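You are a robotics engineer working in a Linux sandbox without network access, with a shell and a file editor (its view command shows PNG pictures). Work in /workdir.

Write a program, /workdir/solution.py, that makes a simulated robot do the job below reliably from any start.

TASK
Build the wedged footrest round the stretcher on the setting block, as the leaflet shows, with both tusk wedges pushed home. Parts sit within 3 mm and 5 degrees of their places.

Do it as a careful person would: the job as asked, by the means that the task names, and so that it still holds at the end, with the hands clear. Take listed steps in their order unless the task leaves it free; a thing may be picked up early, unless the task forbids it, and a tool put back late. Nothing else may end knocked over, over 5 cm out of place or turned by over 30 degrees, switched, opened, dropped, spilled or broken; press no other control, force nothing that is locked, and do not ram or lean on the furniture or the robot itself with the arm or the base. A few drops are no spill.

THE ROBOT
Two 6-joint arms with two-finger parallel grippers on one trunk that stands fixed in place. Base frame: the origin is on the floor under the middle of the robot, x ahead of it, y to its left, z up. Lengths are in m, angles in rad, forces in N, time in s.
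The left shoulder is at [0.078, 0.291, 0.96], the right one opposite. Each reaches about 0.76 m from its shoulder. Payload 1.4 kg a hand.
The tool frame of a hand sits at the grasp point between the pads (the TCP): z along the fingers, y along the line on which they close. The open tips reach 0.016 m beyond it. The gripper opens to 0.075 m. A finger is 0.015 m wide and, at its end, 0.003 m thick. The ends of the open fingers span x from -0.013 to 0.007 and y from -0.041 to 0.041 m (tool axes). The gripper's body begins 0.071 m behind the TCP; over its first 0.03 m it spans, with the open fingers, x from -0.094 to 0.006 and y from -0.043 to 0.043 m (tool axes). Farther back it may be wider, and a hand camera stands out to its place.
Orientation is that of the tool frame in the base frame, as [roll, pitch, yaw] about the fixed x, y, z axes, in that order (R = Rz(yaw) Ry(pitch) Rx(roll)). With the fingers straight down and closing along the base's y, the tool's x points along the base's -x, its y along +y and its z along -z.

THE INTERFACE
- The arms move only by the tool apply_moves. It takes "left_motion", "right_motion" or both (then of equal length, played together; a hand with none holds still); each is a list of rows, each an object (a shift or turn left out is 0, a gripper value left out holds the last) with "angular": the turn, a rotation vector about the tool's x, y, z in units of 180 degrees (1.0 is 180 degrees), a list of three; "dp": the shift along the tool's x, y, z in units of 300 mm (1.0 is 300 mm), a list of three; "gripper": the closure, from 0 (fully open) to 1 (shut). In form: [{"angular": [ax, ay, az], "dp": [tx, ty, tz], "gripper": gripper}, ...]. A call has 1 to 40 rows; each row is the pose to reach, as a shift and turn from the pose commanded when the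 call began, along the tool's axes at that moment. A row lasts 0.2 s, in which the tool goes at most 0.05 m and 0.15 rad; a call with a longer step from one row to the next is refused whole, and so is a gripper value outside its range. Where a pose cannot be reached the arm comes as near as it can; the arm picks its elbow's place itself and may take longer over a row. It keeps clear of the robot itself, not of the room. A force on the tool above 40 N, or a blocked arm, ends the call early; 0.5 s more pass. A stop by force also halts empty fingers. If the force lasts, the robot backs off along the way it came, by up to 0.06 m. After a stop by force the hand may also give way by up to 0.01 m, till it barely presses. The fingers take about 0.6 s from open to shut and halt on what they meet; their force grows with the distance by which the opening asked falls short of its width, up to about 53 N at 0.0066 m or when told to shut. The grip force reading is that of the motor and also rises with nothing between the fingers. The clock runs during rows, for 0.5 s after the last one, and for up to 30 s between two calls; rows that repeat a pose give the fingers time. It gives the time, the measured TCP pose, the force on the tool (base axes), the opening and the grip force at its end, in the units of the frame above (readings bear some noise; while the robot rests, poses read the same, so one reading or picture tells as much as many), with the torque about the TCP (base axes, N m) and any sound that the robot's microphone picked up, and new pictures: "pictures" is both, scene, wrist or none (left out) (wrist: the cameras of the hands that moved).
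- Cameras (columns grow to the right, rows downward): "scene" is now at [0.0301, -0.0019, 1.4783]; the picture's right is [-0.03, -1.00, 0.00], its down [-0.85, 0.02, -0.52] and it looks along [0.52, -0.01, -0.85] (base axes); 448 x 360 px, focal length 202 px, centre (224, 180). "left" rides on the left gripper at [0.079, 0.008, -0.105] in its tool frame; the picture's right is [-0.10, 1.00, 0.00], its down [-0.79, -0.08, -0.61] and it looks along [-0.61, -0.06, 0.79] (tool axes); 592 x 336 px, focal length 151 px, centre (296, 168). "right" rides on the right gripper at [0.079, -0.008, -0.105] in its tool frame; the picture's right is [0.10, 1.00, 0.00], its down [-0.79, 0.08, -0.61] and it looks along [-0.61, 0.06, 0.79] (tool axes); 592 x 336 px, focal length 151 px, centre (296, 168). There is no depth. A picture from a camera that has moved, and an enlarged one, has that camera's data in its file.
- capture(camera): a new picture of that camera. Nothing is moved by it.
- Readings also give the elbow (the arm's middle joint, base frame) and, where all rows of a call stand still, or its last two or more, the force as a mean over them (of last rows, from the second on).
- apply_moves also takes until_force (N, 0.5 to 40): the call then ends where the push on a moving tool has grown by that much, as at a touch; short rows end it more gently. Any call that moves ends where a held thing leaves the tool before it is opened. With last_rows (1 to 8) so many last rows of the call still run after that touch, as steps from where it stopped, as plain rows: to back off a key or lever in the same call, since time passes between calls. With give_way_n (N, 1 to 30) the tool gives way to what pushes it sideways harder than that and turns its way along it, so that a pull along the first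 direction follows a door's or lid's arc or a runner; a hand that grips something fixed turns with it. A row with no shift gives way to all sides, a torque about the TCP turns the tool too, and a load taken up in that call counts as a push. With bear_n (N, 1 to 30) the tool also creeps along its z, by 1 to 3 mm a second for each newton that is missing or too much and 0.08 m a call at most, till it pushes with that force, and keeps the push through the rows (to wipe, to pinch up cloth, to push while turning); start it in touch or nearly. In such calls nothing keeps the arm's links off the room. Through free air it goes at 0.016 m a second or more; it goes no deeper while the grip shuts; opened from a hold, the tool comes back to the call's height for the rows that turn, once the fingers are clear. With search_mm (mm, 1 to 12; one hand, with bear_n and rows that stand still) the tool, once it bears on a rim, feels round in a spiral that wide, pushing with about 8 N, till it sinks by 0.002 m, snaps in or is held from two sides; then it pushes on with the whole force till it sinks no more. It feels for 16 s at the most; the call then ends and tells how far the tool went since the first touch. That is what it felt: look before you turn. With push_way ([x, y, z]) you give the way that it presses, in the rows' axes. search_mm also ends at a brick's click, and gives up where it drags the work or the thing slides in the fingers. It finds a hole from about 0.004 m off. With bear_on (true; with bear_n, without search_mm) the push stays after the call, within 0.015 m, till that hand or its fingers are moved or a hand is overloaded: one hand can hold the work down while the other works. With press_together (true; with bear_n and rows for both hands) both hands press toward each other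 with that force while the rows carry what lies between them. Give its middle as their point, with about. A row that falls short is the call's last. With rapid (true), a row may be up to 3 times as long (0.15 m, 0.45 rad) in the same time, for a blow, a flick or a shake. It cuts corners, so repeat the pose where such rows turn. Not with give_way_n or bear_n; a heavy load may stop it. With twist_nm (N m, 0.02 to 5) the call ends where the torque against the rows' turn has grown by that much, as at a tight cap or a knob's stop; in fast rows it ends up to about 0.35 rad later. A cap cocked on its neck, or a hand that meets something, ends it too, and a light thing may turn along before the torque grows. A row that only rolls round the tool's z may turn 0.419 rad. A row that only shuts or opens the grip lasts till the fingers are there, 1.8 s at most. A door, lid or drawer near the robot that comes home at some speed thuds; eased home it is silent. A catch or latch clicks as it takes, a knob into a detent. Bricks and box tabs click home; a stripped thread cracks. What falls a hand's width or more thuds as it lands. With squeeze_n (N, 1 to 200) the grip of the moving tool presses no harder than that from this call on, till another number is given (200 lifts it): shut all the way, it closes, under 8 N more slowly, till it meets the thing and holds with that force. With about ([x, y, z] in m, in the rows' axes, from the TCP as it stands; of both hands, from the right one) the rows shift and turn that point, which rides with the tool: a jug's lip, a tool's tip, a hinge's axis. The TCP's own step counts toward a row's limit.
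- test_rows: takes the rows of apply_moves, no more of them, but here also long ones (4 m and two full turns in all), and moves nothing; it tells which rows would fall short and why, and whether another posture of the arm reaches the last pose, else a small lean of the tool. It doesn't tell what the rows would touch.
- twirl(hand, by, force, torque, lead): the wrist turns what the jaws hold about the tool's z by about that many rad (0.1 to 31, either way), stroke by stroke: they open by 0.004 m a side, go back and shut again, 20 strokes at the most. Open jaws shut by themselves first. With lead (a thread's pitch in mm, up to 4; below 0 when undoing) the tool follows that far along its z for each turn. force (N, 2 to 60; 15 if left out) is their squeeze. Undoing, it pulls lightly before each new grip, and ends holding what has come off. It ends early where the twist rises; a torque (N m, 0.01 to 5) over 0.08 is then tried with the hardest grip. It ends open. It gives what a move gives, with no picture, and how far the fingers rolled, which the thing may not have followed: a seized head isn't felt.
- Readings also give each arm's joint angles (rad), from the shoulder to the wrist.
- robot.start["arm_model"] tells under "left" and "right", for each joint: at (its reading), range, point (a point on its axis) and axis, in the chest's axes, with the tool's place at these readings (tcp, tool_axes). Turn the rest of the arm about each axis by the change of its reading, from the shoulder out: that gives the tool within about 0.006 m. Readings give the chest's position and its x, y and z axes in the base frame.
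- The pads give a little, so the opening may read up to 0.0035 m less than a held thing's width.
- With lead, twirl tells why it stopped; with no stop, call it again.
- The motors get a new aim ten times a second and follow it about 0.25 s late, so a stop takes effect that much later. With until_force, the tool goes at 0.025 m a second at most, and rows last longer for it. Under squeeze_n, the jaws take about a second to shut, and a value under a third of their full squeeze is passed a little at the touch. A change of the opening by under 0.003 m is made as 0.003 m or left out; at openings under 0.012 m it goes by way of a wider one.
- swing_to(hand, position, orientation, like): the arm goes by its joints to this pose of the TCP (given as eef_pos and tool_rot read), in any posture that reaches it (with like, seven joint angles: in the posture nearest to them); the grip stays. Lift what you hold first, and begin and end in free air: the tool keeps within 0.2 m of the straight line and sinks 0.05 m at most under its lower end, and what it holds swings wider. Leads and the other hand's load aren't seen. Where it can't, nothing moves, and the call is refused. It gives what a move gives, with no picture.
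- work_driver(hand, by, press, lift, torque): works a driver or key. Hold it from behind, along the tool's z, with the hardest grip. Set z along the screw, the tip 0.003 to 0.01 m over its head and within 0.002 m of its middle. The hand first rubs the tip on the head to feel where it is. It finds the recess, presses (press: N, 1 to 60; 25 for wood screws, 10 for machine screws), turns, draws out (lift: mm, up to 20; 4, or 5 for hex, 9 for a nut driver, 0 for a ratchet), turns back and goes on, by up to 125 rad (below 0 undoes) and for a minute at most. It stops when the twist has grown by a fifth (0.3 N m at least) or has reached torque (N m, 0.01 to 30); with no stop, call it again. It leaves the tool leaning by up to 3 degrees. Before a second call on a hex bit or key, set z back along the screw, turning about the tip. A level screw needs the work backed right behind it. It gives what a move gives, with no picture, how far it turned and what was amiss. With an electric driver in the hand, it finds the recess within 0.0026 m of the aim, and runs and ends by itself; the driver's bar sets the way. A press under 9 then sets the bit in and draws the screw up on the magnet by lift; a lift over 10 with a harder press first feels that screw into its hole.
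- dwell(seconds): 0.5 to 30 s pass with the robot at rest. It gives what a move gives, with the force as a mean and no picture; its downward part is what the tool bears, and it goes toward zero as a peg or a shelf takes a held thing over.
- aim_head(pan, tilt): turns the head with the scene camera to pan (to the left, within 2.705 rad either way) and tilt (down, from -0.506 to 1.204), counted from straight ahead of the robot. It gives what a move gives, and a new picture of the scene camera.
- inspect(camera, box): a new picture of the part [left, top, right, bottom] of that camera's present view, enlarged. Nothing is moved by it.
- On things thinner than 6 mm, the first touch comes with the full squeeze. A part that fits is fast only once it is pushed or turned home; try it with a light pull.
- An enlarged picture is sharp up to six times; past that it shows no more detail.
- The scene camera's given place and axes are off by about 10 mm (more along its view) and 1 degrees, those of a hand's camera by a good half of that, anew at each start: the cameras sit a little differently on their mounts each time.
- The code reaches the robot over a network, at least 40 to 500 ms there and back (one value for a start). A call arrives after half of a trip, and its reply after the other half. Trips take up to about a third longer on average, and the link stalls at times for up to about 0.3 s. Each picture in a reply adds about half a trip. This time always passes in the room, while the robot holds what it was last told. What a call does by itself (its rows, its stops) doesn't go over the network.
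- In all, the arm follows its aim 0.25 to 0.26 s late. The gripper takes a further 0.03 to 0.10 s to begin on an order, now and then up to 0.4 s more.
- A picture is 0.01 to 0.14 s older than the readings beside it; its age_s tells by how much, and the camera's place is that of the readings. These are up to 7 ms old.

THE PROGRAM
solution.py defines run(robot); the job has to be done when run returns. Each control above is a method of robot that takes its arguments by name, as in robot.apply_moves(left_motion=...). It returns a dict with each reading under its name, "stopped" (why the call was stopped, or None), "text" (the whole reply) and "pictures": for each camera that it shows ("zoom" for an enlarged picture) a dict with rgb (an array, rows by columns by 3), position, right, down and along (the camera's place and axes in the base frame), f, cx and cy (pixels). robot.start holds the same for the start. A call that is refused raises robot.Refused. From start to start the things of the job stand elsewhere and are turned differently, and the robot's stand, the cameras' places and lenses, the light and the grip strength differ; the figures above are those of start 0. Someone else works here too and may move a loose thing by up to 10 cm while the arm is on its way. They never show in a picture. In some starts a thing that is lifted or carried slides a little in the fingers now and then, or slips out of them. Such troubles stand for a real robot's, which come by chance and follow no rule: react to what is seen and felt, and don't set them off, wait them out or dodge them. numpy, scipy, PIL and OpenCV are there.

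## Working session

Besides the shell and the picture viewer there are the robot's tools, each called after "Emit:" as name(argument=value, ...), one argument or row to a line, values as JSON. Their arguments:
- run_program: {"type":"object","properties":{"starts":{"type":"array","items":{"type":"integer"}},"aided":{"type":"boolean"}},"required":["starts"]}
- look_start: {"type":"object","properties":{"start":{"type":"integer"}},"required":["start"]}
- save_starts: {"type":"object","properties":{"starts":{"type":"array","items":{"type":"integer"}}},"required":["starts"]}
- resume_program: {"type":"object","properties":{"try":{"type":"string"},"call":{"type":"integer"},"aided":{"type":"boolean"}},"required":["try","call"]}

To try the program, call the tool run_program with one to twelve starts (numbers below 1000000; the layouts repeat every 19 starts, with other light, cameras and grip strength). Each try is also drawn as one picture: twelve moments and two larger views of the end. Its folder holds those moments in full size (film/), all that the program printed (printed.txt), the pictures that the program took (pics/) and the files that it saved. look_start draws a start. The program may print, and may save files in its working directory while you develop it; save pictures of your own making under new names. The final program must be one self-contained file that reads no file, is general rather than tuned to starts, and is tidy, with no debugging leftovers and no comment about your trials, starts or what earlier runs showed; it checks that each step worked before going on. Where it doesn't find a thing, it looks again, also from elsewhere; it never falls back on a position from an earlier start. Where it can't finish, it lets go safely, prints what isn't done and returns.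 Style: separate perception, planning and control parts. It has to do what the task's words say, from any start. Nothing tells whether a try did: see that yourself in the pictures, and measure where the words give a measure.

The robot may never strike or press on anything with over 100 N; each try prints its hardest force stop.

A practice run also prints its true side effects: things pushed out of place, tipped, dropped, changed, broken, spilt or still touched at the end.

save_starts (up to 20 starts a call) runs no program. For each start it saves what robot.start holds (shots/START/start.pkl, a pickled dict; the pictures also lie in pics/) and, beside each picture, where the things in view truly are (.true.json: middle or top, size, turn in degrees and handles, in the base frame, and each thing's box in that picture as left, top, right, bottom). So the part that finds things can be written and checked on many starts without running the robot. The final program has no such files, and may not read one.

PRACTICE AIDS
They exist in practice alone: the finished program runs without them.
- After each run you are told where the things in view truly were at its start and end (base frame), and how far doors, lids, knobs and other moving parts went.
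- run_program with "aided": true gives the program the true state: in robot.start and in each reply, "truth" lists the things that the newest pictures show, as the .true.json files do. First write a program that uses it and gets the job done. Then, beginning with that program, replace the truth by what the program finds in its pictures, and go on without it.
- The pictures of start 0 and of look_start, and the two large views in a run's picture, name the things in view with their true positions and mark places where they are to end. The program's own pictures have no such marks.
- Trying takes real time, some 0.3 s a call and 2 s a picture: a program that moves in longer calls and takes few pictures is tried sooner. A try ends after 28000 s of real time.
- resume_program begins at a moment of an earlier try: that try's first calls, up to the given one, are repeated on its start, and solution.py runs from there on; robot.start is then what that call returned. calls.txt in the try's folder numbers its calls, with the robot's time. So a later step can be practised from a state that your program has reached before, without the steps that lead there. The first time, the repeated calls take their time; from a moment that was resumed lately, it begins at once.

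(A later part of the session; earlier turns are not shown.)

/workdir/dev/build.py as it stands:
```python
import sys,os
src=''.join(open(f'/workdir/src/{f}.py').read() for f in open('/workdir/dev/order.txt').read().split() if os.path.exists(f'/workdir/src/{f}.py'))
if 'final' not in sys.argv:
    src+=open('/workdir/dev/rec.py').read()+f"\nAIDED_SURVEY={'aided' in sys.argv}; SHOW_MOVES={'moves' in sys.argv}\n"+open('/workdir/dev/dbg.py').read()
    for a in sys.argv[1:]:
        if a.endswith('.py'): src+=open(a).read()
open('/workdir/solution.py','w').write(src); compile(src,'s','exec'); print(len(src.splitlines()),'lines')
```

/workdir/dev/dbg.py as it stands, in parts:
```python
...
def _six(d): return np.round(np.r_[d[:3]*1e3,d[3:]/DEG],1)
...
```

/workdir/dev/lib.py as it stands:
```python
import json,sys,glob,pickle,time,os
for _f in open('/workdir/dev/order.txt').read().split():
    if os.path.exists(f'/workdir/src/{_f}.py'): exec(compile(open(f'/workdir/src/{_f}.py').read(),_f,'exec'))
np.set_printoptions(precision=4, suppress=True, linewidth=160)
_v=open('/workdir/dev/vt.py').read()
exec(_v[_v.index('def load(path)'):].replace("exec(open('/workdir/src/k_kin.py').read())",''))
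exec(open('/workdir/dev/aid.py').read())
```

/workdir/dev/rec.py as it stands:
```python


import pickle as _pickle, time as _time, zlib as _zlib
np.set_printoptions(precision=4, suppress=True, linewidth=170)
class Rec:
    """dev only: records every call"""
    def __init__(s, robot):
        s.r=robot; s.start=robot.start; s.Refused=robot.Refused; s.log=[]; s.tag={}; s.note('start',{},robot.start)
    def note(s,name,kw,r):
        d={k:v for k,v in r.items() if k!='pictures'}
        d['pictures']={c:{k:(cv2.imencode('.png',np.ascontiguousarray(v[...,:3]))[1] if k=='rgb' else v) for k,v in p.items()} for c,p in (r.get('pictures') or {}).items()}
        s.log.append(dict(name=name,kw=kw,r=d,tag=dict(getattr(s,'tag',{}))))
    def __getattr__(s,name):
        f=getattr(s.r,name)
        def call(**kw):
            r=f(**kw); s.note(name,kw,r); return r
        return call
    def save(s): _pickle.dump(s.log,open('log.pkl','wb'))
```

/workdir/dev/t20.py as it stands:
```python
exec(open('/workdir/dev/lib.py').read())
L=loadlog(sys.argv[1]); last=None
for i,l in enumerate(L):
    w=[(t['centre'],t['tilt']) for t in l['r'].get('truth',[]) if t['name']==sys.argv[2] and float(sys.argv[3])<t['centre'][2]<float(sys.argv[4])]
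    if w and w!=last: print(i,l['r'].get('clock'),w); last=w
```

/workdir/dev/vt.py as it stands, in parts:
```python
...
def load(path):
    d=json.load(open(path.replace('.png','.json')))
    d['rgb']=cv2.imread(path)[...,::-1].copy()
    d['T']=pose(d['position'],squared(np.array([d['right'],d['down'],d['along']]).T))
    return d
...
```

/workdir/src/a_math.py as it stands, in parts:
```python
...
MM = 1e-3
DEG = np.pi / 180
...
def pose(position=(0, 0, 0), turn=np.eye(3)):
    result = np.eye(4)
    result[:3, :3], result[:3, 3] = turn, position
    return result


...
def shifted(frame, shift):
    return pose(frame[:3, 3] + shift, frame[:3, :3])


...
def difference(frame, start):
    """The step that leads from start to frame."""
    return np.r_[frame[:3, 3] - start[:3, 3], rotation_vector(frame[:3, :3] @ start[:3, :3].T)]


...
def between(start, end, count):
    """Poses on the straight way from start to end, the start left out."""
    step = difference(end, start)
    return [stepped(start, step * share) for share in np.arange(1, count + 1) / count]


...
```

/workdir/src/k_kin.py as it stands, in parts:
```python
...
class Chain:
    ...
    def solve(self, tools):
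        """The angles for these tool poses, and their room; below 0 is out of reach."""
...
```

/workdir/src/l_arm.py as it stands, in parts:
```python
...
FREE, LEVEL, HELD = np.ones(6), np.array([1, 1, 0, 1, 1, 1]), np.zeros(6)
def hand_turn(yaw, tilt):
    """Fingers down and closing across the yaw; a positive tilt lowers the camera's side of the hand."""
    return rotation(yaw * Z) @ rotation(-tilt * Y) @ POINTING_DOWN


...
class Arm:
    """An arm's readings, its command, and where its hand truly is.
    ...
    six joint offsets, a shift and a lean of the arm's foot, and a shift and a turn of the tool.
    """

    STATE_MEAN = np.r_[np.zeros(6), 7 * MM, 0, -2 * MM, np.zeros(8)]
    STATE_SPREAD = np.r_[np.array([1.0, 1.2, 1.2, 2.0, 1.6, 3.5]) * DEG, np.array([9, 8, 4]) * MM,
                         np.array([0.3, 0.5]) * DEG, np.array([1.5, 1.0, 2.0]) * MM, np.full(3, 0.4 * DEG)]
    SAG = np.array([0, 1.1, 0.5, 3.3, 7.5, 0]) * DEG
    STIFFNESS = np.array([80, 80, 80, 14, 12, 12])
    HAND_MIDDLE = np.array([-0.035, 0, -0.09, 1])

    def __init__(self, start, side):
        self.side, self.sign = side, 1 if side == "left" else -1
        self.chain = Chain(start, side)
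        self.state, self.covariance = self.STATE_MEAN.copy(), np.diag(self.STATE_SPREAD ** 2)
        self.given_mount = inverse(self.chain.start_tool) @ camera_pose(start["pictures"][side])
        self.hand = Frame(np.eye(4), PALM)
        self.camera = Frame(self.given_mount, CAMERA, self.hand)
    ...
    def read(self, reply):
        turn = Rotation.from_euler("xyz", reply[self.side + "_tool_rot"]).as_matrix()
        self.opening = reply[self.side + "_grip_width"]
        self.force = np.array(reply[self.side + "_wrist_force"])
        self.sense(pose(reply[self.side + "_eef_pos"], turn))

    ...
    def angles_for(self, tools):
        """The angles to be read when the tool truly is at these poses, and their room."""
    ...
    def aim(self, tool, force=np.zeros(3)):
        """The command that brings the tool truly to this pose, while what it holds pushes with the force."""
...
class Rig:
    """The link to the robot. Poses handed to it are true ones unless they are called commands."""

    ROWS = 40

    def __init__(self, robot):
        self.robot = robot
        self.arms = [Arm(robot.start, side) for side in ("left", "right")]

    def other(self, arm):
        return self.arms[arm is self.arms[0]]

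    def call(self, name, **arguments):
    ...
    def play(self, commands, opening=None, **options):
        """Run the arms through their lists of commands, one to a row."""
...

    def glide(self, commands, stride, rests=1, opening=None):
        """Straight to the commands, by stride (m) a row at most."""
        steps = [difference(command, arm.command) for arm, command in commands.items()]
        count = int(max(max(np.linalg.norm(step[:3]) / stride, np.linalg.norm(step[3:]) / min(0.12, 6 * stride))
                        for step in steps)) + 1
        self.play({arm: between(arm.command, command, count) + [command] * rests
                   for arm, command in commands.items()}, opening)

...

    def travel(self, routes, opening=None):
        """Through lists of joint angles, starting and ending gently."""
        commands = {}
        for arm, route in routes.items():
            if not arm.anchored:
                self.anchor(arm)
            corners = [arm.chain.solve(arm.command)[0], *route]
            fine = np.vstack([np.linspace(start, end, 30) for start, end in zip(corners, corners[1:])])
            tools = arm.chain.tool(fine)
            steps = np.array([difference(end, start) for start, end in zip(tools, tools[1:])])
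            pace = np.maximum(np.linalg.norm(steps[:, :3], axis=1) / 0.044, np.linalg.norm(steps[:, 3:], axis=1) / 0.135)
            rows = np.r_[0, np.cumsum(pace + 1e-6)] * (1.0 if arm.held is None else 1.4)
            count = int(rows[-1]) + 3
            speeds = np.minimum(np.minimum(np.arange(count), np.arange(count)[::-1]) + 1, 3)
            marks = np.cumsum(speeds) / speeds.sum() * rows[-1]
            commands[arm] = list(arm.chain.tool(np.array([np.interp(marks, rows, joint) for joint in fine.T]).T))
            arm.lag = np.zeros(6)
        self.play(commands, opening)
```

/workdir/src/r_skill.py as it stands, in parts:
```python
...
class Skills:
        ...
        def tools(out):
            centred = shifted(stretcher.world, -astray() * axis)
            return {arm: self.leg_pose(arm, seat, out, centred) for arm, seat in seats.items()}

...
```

```bash
cd /workdir; tail -n 62 runs/007_start0/dbg.txt | head -28 | cut -c1-150; echo; cut -c1-130 runs/008_start1/dbg.txt | tail -n 55
```

```text
173 left 243.0 [ 7.7  2.6  3.5 -5.1  4.3  4.3] [-3.3, 0.9, -0.9]  
173 right 243.0 [ 3.3  2.8 -5.5  5.3  5.   2.9] [0.5, -0.3, 0.9]  
174 left 244.0 [ 5.1  7.6 -0.9 -2.   5.3  5.9] [-1.3, 1.0, -0.4]  
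174 right 244.0 [ 3.   7.5 -9.4 10.7  2.7  6. ] [1.0, 0.4, 0.1]  
175 left 244.9 [ 5.4  9.2 -3.7  3.  10.1  6.4] [0.2, -0.7, -0.3]  
175 right 244.9 [3.6 0.6 5.7 0.7 1.4 1.4] [4.4, 0.9, 0.5]  
176 left 245.8 [ 3.9 12.3 -7.6  6.2  3.7  2.5] [2.7, -0.9, 0.3]  
176 right 245.8 [3.  7.3 0.9 6.1 2.9 1.2] [0.2, -0.1, -0.5]  
177 left 246.7 [5.2 2.3 1.6 1.  6.  6.6] [2.8, 0.0, 0.3]  
177 right 246.7 [ 7.7  5.5  1.5 -0.6  9.1  6.7] [0.8, 1.1, -0.5]  
178 left 247.6 [ 5.2  7.3 -3.3  6.3  9.   6.8] [0.1, -0.6, 0.7]  
178 right 247.6 [ 6.1  8.9 -3.3  4.4 12.   7.4] [0.3, 1.0, -0.1]  
179 left 248.6 [-1.6  5.8 -0.5  2.5 -1.6 -0.7] [1.7, -0.5, -0.2]  
179 right 248.6 [6.6 4.8 2.3 0.7 1.9 1.7] [-1.7, -0.5, -0.6]  
180 left 249.5 [ 1.9 10.  -4.8  6.6  2.2  2.8] [1.3, -0.4, 0.0]  
180 right 249.5 [ 4.5  7.8 -0.3  3.7  3.3  3.6] [1.3, 1.5, 0.8]  
181 left 250.3 [ 0.9  4.3 -0.4  2.7  5.5  6.7] [-0.4, 0.0, 0.1]  
181 right 250.3 [ 2.2  8.4 -4.7  7.   2.7  6.2] [1.5, 0.5, 0.8]  
182 left 251.3 [ 2.2  9.3 -3.6  5.1  8.9  6.3] [-0.6, 0.5, 0.1]  
182 right 251.3 [3.3 4.1 0.4 3.5 4.4 4. ] [3.5, 1.1, 1.7]  
183 left 252.2 [-0.2  5.6  0.2 -0.   5.1  3.9] [0.9, 0.0, 0.9]  
183 right 252.2 [ 0.5  0.   7.8 -2.  -0.4 -0.7] [1.5, -0.4, 0.1]  
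184 left 253.1 [ 0.1  1.8  6.7 -4.1  2.8 -1.2] [-2.3, -0.3, -1.5]  
184 right 253.1 [ 0.4 -3.5 11.1 -2.4 -3.5  0.4] [-2.8, -0.7, -1.8]  
185 left 254.1 [-3.6 -3.5 11.5 -9.4 -1.8 -4.7] [-1.0, 0.6, -0.9]  
185 right 254.1 [-0.9 -5.8 10.2 -3.  -2.9 -2.2] [-4.2, -1.8, -1.8]  
186 left 255.0 [ 3.3  2.8  4.9 -4.5  3.1  3.8] [1.8, -0.4, -0.3]  
186 right 255.0 [ 4.6  2.4  7.5 -7.5  2.7  4.3] [1.4, 0.4, -0.6]  

down1 [-0.4 -0.7  2.9 -0.3 -0.1 -0.1] [-0.5 -0.6 -3.6 -0.4  0.5 -0.2]
down1 [-0.7 -0.5  1.6 -0.3  0.  -0.1] [-1.  -1.3 -5.3 -0.6  1.1 -0.2]
down1 [-0.8 -0.9  2.7 -0.3  0.  -0.1] [-0.2 -0.7 -2.  -0.4  0.6 -0.2]
down1 [-1.2 -1.2  0.8 -0.2  0.1 -0.2] [-1.  -1.1 -5.4 -0.5  0.9 -0.2]
down4 [-1.6 -0.8  0.2 -0.2  0.2 -0. ] [-0.4 -1.  -3.7 -0.5  0.7 -0.1]
down4 [-0.4 -0.9  2.7 -0.3 -0.1 -0. ] [-1.8 -1.8 -4.4 -0.5  0.8 -0.1]
down4 [-1.  -0.5  0.9 -0.3  0.  -0. ] [-0.5 -1.  -3.7 -0.5  0.7 -0.2]
down4 [-0.5 -0.7  2.2 -0.2  0.  -0.1] [-1.4 -0.9 -2.9 -0.4  0.5 -0.1]
down4 [-1.2 -0.9  1.5 -0.2  0.1 -0.1] [-0.8 -0.4 -4.2 -0.4  0.7 -0.1]
down12 [-0.5 -0.6  1.9 -0.3  0.  -0.1] [-1.  -0.5 -2.9 -0.4  0.6 -0.1]
down12 [-0.3 -0.7  2.8 -0.3 -0.1 -0. ] [-0.7 -0.8 -4.1 -0.4  0.7 -0.1]
down12 [-1.2 -0.5  1.3 -0.2  0.1  0. ] [-1.4 -0.2 -4.2 -0.4  0.8 -0.1]
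down12 [-0.6 -0.4  2.2 -0.3 -0.1 -0. ] [-0.7 -0.5 -3.5 -0.4  0.6 -0.1]
down12 [-0.8 -0.2  1.6 -0.2  0.1  0. ] [-1.1 -0.6 -4.4 -0.4  0.7 -0. ]
diag10 [-0.5  0.5 -1.2 -0.1  0.6 -0.1] [-1.4 -0.3 -4.4 -0.4  0.8 -0.1]
diag10 [-1.  -0.1 -2.9 -0.2  0.7 -0.2] [-1.2  0.  -3.2 -0.4  0.8 -0.1]
diag10 [-0.1 -0.3 -1.4 -0.2  0.6 -0.2] [-1.2 -0.2 -4.1 -0.4  0.9 -0.1]
diag10 [-0.5  0.2 -2.8 -0.1  0.6 -0.1] [-1.8  0.9 -4.6 -0.4  0.8 -0.1]
diag10 [-0.4  0.7 -2.5 -0.2  0.7 -0.2] [-1.9 -0.4 -4.7 -0.4  0.8 -0.2]
dither(0.016, 10, 2) [-1.2 -0.3 -0.9  0.   0.1 -0. ] [ 0.9 -0.1  0.1 -0.  -0.1  0.2]
dither(0.016, 10, 2) [-0.3  0.6 -0.1  0.1  0.   0.1] [-0.6 -0.1 -0.9  0.1  0.   0. ]
dither(0.016, 10, 2) [-0.3 -0.6 -1.3 -0.   0.1  0. ] [-0.4 -0.3 -1.8  0.   0.2  0.1]
dither(0.016, 10, 2) [-0.2 -0.1 -1.5  0.   0.2 -0.1] [-0.4 -0.2 -1.6 -0.1  0.1  0.1]
dither(0.016, 10, 2) [-0.3 -0.1 -1.3 -0.   0.1  0. ] [-1.1 -0.2 -2.1 -0.   0.2  0.2]
dither(0.014, 20, 4) [ 0.3 -0.1  0.9 -0.  -0.1 -0.1] [-0.7 -0.1 -0.7 -0.1 -0.   0.2]
dither(0.014, 20, 4) [ 0.   0.   0.1  0.2  0.  -0. ] [0.4 0.7 0.6 0.1 0.  0.1]
dither(0.014, 20, 4) [-0.4  0.3  1.1  0.1  0.1 -0. ] [-0.3 -0.2 -2.3 -0.3  0.1  0. ]
dither(0.014, 20, 4) [ 0.1  0.1 -1.3 -0.   0.   0.1] [-0.8 -0.6 -3.  -0.2  0.4  0. ]
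dither(0.014, 20, 4) [ 0.7  0.2 -2.  -0.1  0.1 -0.1] [ 0.8  0.3  0.3  0.  -0.2 -0. ]
dither(0.012, 20, 2) [ 0.  -0.2  0.3 -0.  -0.1  0.1] [-0.3  0.1 -0.7 -0.2  0.1  0. ]
dither(0.012, 20, 2) [ 0.   0.   0.5 -0.1 -0.1  0.1] [-0.1 -0.2  0.8  0.  -0.1  0.1]
dither(0.012, 20, 2) [-0.1  0.  -0.   0.2  0.1 -0. ] [-0.1 -0.2 -1.9  0.   0.2  0.1]
dither(0.012, 20, 2) [ 0.2 -0.9 -1.9  0.2  0.1 -0.2] [-0.4  1.3 -0.2 -0.  -0.1  0.1]
dither(0.012, 20, 2) [-0.2  0.7 -0.2 -0.   0.  -0. ] [ 0.  -0.6 -1.5 -0.2  0.1 -0.1]
step18 [-0.2  0.3 -0.5  0.1  0.1 -0.1] [-0.4 -0.6  2.5 -0.1 -0.3 -0.1]
step15 [-0.9  0.3  0.3  0.1  0.3 -0.1] [-0.7  0.4  2.1 -0.2 -0.1 -0.1]
step12 [-1.3  0.3 -0.4  0.1  0.3 -0.1] [-0.6 -0.6  0.1 -0.3  0.2 -0.2]
step9 [-0.5  0.2  0.8  0.1  0.2 -0.1] [-1.1 -0.7 -3.7 -0.4  0.6 -0.1]
step6 [-0.4  0.3  1.8  0.1  0.1 -0.1] [-0.9 -0.4 -4.  -0.4  0.6 -0.1]
step3 [-0.5  0.1  1.1  0.1  0.1 -0.1] [ 0.  -0.9 -3.2 -0.3  0.4 -0.2]
step0 [-0.6  0.2  1.5  0.1  0.1 -0.1] [-1.  -0.4 -4.1 -0.3  0.6 -0.1]
step18 [-0.4  0.1 -0.9  0.1  0.1 -0.1] [ 1.3  0.4  4.9  0.1 -0.8 -0.1]
step15 [-0.9  0.5 -0.6  0.1  0.2 -0.1] [ 0.   0.   2.4 -0.1 -0.1 -0.1]
step12 [-0.1 -0.2  1.2  0.1  0.1 -0.1] [-1.1 -0.5 -2.7 -0.3  0.6 -0.1]
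step9 [-0.5 -0.   0.1  0.1  0.1 -0.1] [-1.1 -0.2 -3.4 -0.4  0.6 -0.1]
step6 [-1.4  0.1 -0.4  0.1  0.3 -0.1] [-0.3 -0.7 -4.8 -0.4  0.7 -0.1]
step3 [-0.1 -0.2  1.3 -0.   0.  -0.1] [-0.5 -0.4 -3.  -0.3  0.6 -0.1]
step0 [-0.9  0.1  1.4  0.1  0.1 -0.1] [-0.5 -0.4 -4.5 -0.4  0.7 -0.2]
step18 [-0.1  0.4 -0.7  0.1  0.1 -0.1] [ 1.8  0.   4.3  0.1 -0.7 -0.1]
step15 [-0.4  0.4  0.4  0.1  0.1 -0.1] [ 0.  -0.4  1.5 -0.2 -0.  -0.1]
step12 [-0.8  0.4 -0.4  0.1  0.2 -0.1] [-0.5 -0.6 -0.9 -0.3  0.3 -0.1]
step9 [ 0.2  0.1  2.1  0.   0.  -0.1] [-0.2 -0.1 -2.6 -0.3  0.6 -0.1]
step6 [0.1 0.5 2.  0.  0.  0. ] [-0.4 -0.4 -2.6 -0.3  0.5 -0.1]
step3 [ 0.5  0.   1.7 -0.  -0.1 -0. ] [-0.6 -0.9 -4.  -0.4  0.8 -0.1]
step0 [-0.2 -0.5  1.4  0.1  0.1 -0.1] [ 0.3 -0.1 -3.1 -0.3  0.5 -0.1]
```

```bash
cd /workdir; python3 dev/t20.py 011_start0 'tusk wedge' 0.79 0.812 | head -40; cat runs/011_start0/printed.txt | head -20; ls runs/011_start0/film; python3 - <<'E'
import json
t=json.load(open('/workdir/shots/0/pics/000_scene.true.json'))
print(t.keys()); print([x for x in t['things'] if 'wedge' in x['name']][0])
E
grep -n "def loadlog" -A8 dev/vt.py; cat dev/aid.py
```

```text
159 193.8 [([0.551, -0.117, 0.808], 1)]
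163 197.2 [([0.551, -0.117, 0.806], 1)]
167 200.5 [([0.551, -0.117, 0.805], 1)]
170 None [([0.551, -0.117, 0.804], 1)]
171 203.9 [([0.551, -0.118, 0.803], 0)]
175 207.3 [([0.551, -0.118, 0.802], 0)]
178 None [([0.551, -0.118, 0.801], 0)]
203 255.8 [([0.551, -0.119, 0.801], 0)]
207 258.4 [([0.551, -0.119, 0.802], 0)]
221 274.8 [([0.552, 0.117, 0.81], 1), ([0.551, -0.118, 0.802], 0)]
223 None [([0.552, 0.117, 0.809], 1), ([0.551, -0.118, 0.803], 0)]
225 278.0 [([0.552, 0.117, 0.806], 1), ([0.551, -0.118, 0.803], 0)]
229 281.2 [([0.552, 0.117, 0.804], 1), ([0.551, -0.118, 0.803], 0)]
230 None [([0.552, 0.118, 0.804], 1), ([0.551, -0.118, 0.803], 0)]
233 284.5 [([0.552, 0.118, 0.803], 1), ([0.551, -0.118, 0.804], 0)]
236 None [([0.552, 0.118, 0.802], 1), ([0.551, -0.118, 0.804], 0)]
237 287.8 [([0.552, 0.118, 0.801], 1), ([0.551, -0.118, 0.804], 0)]
241 294.4 [([0.552, 0.118, 0.801], 1), ([0.55, -0.117, 0.804], 0)]
242 295.5 [([0.552, 0.118, 0.801], 0), ([0.55, -0.117, 0.803], 0)]
270 339.1 [([0.552, 0.118, 0.801], 0), ([0.551, -0.117, 0.803], 0)]
280 350.4 [([0.552, 0.118, 0.802], 0), ([0.551, -0.117, 0.803], 0)]
281 351.9 [([0.552, 0.118, 0.802], 0), ([0.551, -0.117, 0.804], 0)]
362 459.6 [([0.552, 0.118, 0.803], 0), ([0.551, -0.117, 0.804], 0)]
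411 518.2 [([0.552, 0.118, 0.803], 0), ([0.55, -0.117, 0.804], 0)]
452 569.2 [([0.552, 0.118, 0.803], 0), ([0.551, -0.117, 0.804], 0)]
455 573.7 [([0.552, 0.118, 0.803], 0), ([0.55, -0.117, 0.804], 0)]
496 621.5 [([0.552, 0.118, 0.804], 0), ([0.55, -0.117, 0.804], 0)]
577 727.9 [([0.552, 0.118, 0.804], 0), ([0.55, -0.117, 0.805], 0)]
00_0s.png
01_36s.png
02_65s.png
03_103s.png
04_144s.png
05_182s.png
06_256s.png
07_317s.png
08_435s.png
09_598s.png
10_663s.png
11_741s.png
dict_keys(['time_s', 'things'])
{'name': 'tusk wedge', 'centre': [0.395, 0.027, 0.777], 'size': [0.016, 0.012, 0.064], 'yaw': -81.0, 'tilt': 0, 'foot_top_z': [0.745, 0.809], 'box': [219, 192, 224, 202]}
61:def loadlog(run):
62-    L=pickle.load(open(f'/workdir/runs/{run}/log.pkl','rb'))
63-    return L
64-def pic(p):
65-    p=dict(p)
66-    if p['rgb'].ndim<3: p['rgb']=cv2.imdecode(p['rgb'],1)
67-    p['T']=pose(p['position'],squared(np.array([p['right'],p['down'],p['along']]).T)); return p


KINDS={'leg board':LEG,'tenoned stretcher':STRETCHER,'notched rail':RAIL,'tread board':TREAD,'peg holder':HOLDER,'tusk wedge':WEDGE,'walnut peg':PEG}
def truth_parts(truth):
    return [Part(KINDS[t['name']],upright(t['centre'],t['yaw']*DEG)) for t in truth if t['name'] in KINDS]
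```

```bash
cd /workdir; python3 - <<'E'
import re
s=open('src/l_arm.py').read()
old=s[s.index("    def glide(self"):s.index("    def travel(self")]
new='''    def glide(self, commands, stride, shake=0.0):
        """Straight to the commands, by stride (m) a row at most.

        A shake of the joints, which dies away at the end, keeps their friction from bending the way.
        """
        steps = [difference(command, arm.command) for arm, command in commands.items()]
        count = int(max(max(np.linalg.norm(step[:3]) / stride, np.linalg.norm(step[3:]) / min(0.1, 6 * stride))
                        for step in steps)) + 1
        sizes = np.r_[np.ones(count), np.linspace(1, 0.3, self.FADE), 0] if shake else np.zeros(count + 1)
        offsets = np.outer(shake * sizes * (-1) ** np.arange(len(sizes)), Arm.SHAKE)
        ways = {arm: between(arm.command, command, count) + [command] * (len(sizes) - count)
                for arm, command in commands.items()}
        self.play({arm: arm.chain.tool(arm.chain.solve(np.array(way))[0] + offsets) for arm, way in ways.items()})

    def move(self, tools, stride=8 * MM, free=FREE, forces=None, shake=0.0):
        """Straight to the tool poses. Along the free axes, what an arm falls short is made up for next time."""
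        self.glide({arm: arm.aim(tool, *([forces[arm]] if forces else [])) for arm, tool in tools.items()}, stride, shake)
        limit = np.r_[np.full(3, 15 * MM), np.full(3, 3 * DEG)]
        for arm, tool in tools.items():
            arm.lag = np.clip(arm.lag + 0.6 * free * difference(tool, arm.hand.world), -limit, limit)

'''
s=s.replace(old,new).replace("    ROWS = 40\n","    ROWS, FADE = 40, 8\n").replace("    HAND_MIDDLE =","    SHAKE = np.array([8, 18, -13, 14, 12, 10]) * 1e-3\n    HAND_MIDDLE =")
open('src/l_arm.py','w').write(s)
E
cat > dev/e6.py <<'E'

def _run(robot):
    rig=Rig(robot); L,Rr=rig.arms; rng=np.random.default_rng(0)
    T={L:pose([0.45,0.2,0.97],hand_turn(0,20*DEG)),Rr:pose([0.5,-0.12,0.97],hand_turn(90*DEG,30*DEG))}
    rig.travel({a:[a.angles_for(T[a])[0]] for a in T})
    for name,amp,fade in (('none',None,0),('u12',[12,12,-12,12,12,12],8),('a',[8,18,-13,14,12,10],8),('a4',[8,18,-13,14,12,10],4),('a14',[8,18,-13,14,12,10],14),('b',[6,14,-10,10,9,7],8),('c',[11,25,-18,18,15,13],8),('d',[8,18,13,-14,12,10],8)):
        if amp: Arm.SHAKE=np.array(amp)*1e-3; Rig.FADE=fade
        E=[];D=[]
        for k in range(9):
            o=np.r_[rng.normal(0,0.01,2),0]
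            rig.move({a:shifted(T[a],o+rng.normal(0,0.005,3)) for a in T},free=HELD)
            for h,out in ((0,E),(-0.013,D)):
                rig.move({a:shifted(T[a],o+h*Z) for a in T},3*MM,free=0.3*FREE,shake=float(amp is not None))
                if k: out.append([_six(difference(a.hand.world,shifted(T[a],o+h*Z))) for a in T])
        print(name,'hover rms',np.sqrt((np.array(E)**2).mean(0)).round(2).ravel(),'\n     down rms',np.sqrt((np.array(D)**2).mean(0)).round(2).ravel())
E
python3 dev/build.py dev/e6.py
```

```text
1942 lines
```

Emit:
run_program(
  starts=[0,1],
  aided=true,
)

```text
start 0: the program ran to its end; ended at 592 s after 219 calls; force stops 0; side effects: none; picture: runs/015_start0/film.png
truly, at the start (base frame, m): leg board middle [0.512, 0.18, 0.8], turned -86.0 degrees; tusk wedge middle [0.395, 0.027, 0.777], turned -81.0 degrees; notched rail middle [0.507, -0.302, 0.756], turned 4.0 degrees; tread board middle [0.503, 0.277, 0.749], turned -5.0 degrees; leg board middle [0.6, -0.232, 0.8], turned -74.0 degrees; tusk wedge middle [0.43, -0.194, 0.777], turned -81.0 degrees; notched rail middle [0.499, -0.423, 0.756], turned 148.0 degrees; tread board middle [0.491, 0.414, 0.749], turned -4.0 degrees; walnut peg middle [0.401, -0.015, 0.766], turned -81.0 degrees; walnut peg middle [0.409, -0.059, 0.766], turned -81.0 degrees; walnut peg middle [0.416, -0.102, 0.766], turned -81.0 degrees; walnut peg middle [0.423, -0.145, 0.766], turned -81.0 degrees; star knob middle [0.446, -0.56, 0.752], turned 90.0 degrees; tenoned stretcher middle [0.551, 0.0, 0.799], turned -90.0 degrees; peg holder middle [0.412, -0.08, 0.749], turned -81.0 degrees; star knob middle [0.526, -0.56, 0.752], turned 90.0 degrees
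truly, at the end (base frame, m): leg board middle [0.512, 0.18, 0.8], turned -86.0 degrees; tusk wedge middle [0.395, 0.027, 0.777], turned -81.0 degrees; notched rail middle [0.507, -0.302, 0.756], turned 4.0 degrees; tread board middle [0.503, 0.277, 0.749], turned -5.0 degrees; leg board middle [0.6, -0.232, 0.8], turned -74.0 degrees; tusk wedge middle [0.43, -0.194, 0.777], turned -81.0 degrees; notched rail middle [0.499, -0.423, 0.756], turned 148.0 degrees; tread board middle [0.491, 0.414, 0.749], turned -4.0 degrees; walnut peg middle [0.401, -0.015, 0.766], turned -81.0 degrees; walnut peg middle [0.409, -0.059, 0.766], turned -81.0 degrees; walnut peg middle [0.416, -0.102, 0.766], turned -81.0 degrees; walnut peg middle [0.423, -0.145, 0.766], turned -81.0 degrees; tenoned stretcher middle [0.551, 0.0, 0.799], turned -90.0 degrees; peg holder middle [0.412, -0.08, 0.749], turned -81.0 degrees; leaflet middle [0.834, -0.174, 0.873], turned -102.0 degrees

start 1: the program ran to its end; ended at 580 s after 219 calls; force stops 0; side effects: none; picture: runs/015_start1/film.png
truly, at the start (base frame, m): leg board middle [0.429, 0.239, 0.8], turned -106.0 degrees; tusk wedge middle [0.338, 0.046, 0.777], turned -95.0 degrees; notched rail middle [0.359, -0.359, 0.756], turned 162.0 degrees; tread board middle [0.41, 0.337, 0.749], turned -3.0 degrees; leg board middle [0.473, -0.19, 0.8], turned -69.0 degrees; tusk wedge middle [0.32, -0.177, 0.777], turned -95.0 degrees; notched rail middle [0.344, -0.264, 0.756], turned 8.0 degrees; tread board middle [0.375, 0.437, 0.749], turned 8.0 degrees; walnut peg middle [0.335, 0.003, 0.766], turned -95.0 degrees; walnut peg middle [0.331, -0.041, 0.766], turned -95.0 degrees; walnut peg middle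 [0.327, -0.085, 0.766], turned -95.0 degrees; walnut peg middle [0.324, -0.129, 0.766], turned -95.0 degrees; peg holder middle [0.329, -0.063, 0.749], turned -95.0 degrees; tenoned stretcher middle [0.451, 0.05, 0.799], turned -90.0 degrees; leaflet middle [0.689, -0.089, 0.873], turned -99.0 degrees
truly, at the end (base frame, m): leg board middle [0.429, 0.239, 0.8], turned -106.0 degrees; tusk wedge middle [0.338, 0.046, 0.777], turned -95.0 degrees; notched rail middle [0.359, -0.359, 0.756], turned 162.0 degrees; tread board middle [0.41, 0.337, 0.749], turned -3.0 degrees; leg board middle [0.473, -0.19, 0.8], turned -69.0 degrees; tusk wedge middle [0.32, -0.177, 0.777], turned -95.0 degrees; notched rail middle [0.344, -0.264, 0.756], turned 8.0 degrees; tread board middle [0.375, 0.437, 0.749], turned 8.0 degrees; walnut peg middle [0.335, 0.003, 0.766], turned -95.0 degrees; walnut peg middle [0.331, -0.041, 0.766], turned -95.0 degrees; walnut peg middle [0.327, -0.085, 0.766], turned -95.0 degrees; walnut peg middle [0.324, -0.129, 0.766], turned -95.0 degrees; tenoned stretcher middle [0.451, 0.05, 0.799], turned -90.0 degrees; leaflet middle [0.689, -0.089, 0.873], turned -99.0 degrees; peg holder middle [0.329, -0.063, 0.749], turned -95.0 degrees; star knob middle [0.426, -0.51, 0.752], turned 90.0 degrees
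```

```bash
cd /workdir; cat runs/015_start*/dbg.txt
```

```text
none hover rms [1.3  1.26 1.84 0.22 0.34 0.21 1.85 1.76 2.45 0.14 0.64 0.17] 
     down rms [0.55 0.75 2.14 0.16 0.35 0.15 0.62 1.1  1.53 0.19 0.34 0.11]
u12 hover rms [0.34 0.44 0.58 0.12 0.06 0.11 0.66 0.74 1.48 0.16 0.27 0.09] 
     down rms [0.49 0.68 0.45 0.09 0.08 0.15 0.37 0.87 1.   0.1  0.19 0.09]
a hover rms [0.89 0.63 0.81 0.08 0.14 0.12 0.78 0.34 1.16 0.09 0.17 0.07] 
     down rms [0.81 0.62 0.93 0.11 0.17 0.16 0.61 0.78 1.35 0.1  0.16 0.13]
a4 hover rms [0.65 0.38 0.83 0.09 0.15 0.09 0.62 0.73 1.69 0.12 0.23 0.08] 
     down rms [0.48 0.56 0.56 0.09 0.13 0.13 0.98 0.78 1.25 0.13 0.18 0.13]
a14 hover rms [0.68 0.51 0.95 0.1  0.12 0.13 0.84 0.49 2.05 0.11 0.31 0.11] 
     down rms [0.52 0.55 0.73 0.12 0.07 0.09 0.98 0.5  1.29 0.13 0.14 0.08]
b hover rms [0.78 0.52 1.08 0.13 0.1  0.13 1.83 1.09 1.69 0.16 0.56 0.12] 
     down rms [0.59 0.56 0.65 0.1  0.12 0.08 0.79 0.6  1.7  0.06 0.17 0.11]
c hover rms [0.5  0.7  1.19 0.11 0.08 0.12 0.78 0.37 2.24 0.17 0.29 0.1 ] 
     down rms [0.73 0.42 0.71 0.14 0.17 0.13 0.71 0.93 1.39 0.11 0.2  0.14]
d hover rms [0.82 0.63 1.67 0.11 0.16 0.09 0.77 0.86 2.33 0.21 0.24 0.1 ] 
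     down rms [0.81 0.58 1.24 0.11 0.19 0.13 0.88 0.83 1.8  0.13 0.21 0.09]
END 219 503
none hover rms [0.71 0.98 2.37 0.32 0.39 0.15 3.55 1.26 2.48 0.24 0.84 0.22] 
     down rms [0.5  0.74 2.16 0.32 0.26 0.14 1.   1.13 1.33 0.26 0.33 0.15]
u12 hover rms [0.24 0.37 0.54 0.09 0.08 0.12 0.47 0.62 1.76 0.14 0.25 0.05] 
     down rms [0.58 0.46 0.63 0.11 0.08 0.12 0.51 0.64 1.93 0.12 0.23 0.11]
a hover rms [0.37 0.47 0.81 0.13 0.15 0.12 1.05 0.61 1.8  0.1  0.39 0.14] 
     down rms [0.5  0.4  0.59 0.16 0.13 0.1  0.42 0.56 1.04 0.12 0.14 0.13]
a4 hover rms [0.37 0.6  0.85 0.13 0.12 0.09 0.4  0.4  0.87 0.12 0.09 0.09] 
     down rms [0.42 0.65 0.47 0.14 0.06 0.09 0.46 0.45 1.38 0.11 0.2  0.08]
a14 hover rms [0.21 0.28 0.61 0.12 0.09 0.13 0.52 0.67 1.63 0.09 0.19 0.11] 
     down rms [0.41 0.52 0.78 0.09 0.16 0.08 0.49 0.43 1.09 0.09 0.14 0.12]
b hover rms [0.43 0.44 0.69 0.15 0.09 0.11 3.85 1.46 1.98 0.3  1.05 0.11] 
     down rms [0.26 0.6  0.76 0.14 0.09 0.07 0.74 0.37 1.   0.09 0.28 0.05]
c hover rms [0.49 0.39 0.93 0.14 0.17 0.08 0.44 0.77 1.25 0.11 0.19 0.12] 
     down rms [0.33 0.7  0.83 0.11 0.15 0.11 0.71 0.62 1.82 0.13 0.34 0.09]
d hover rms [0.45 0.66 1.15 0.11 0.15 0.12 0.74 0.73 1.32 0.08 0.2  0.11] 
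     down rms [0.47 0.45 0.49 0.1  0.09 0.13 0.77 0.63 1.19 0.12 0.2  0.06]
END 219 497
```

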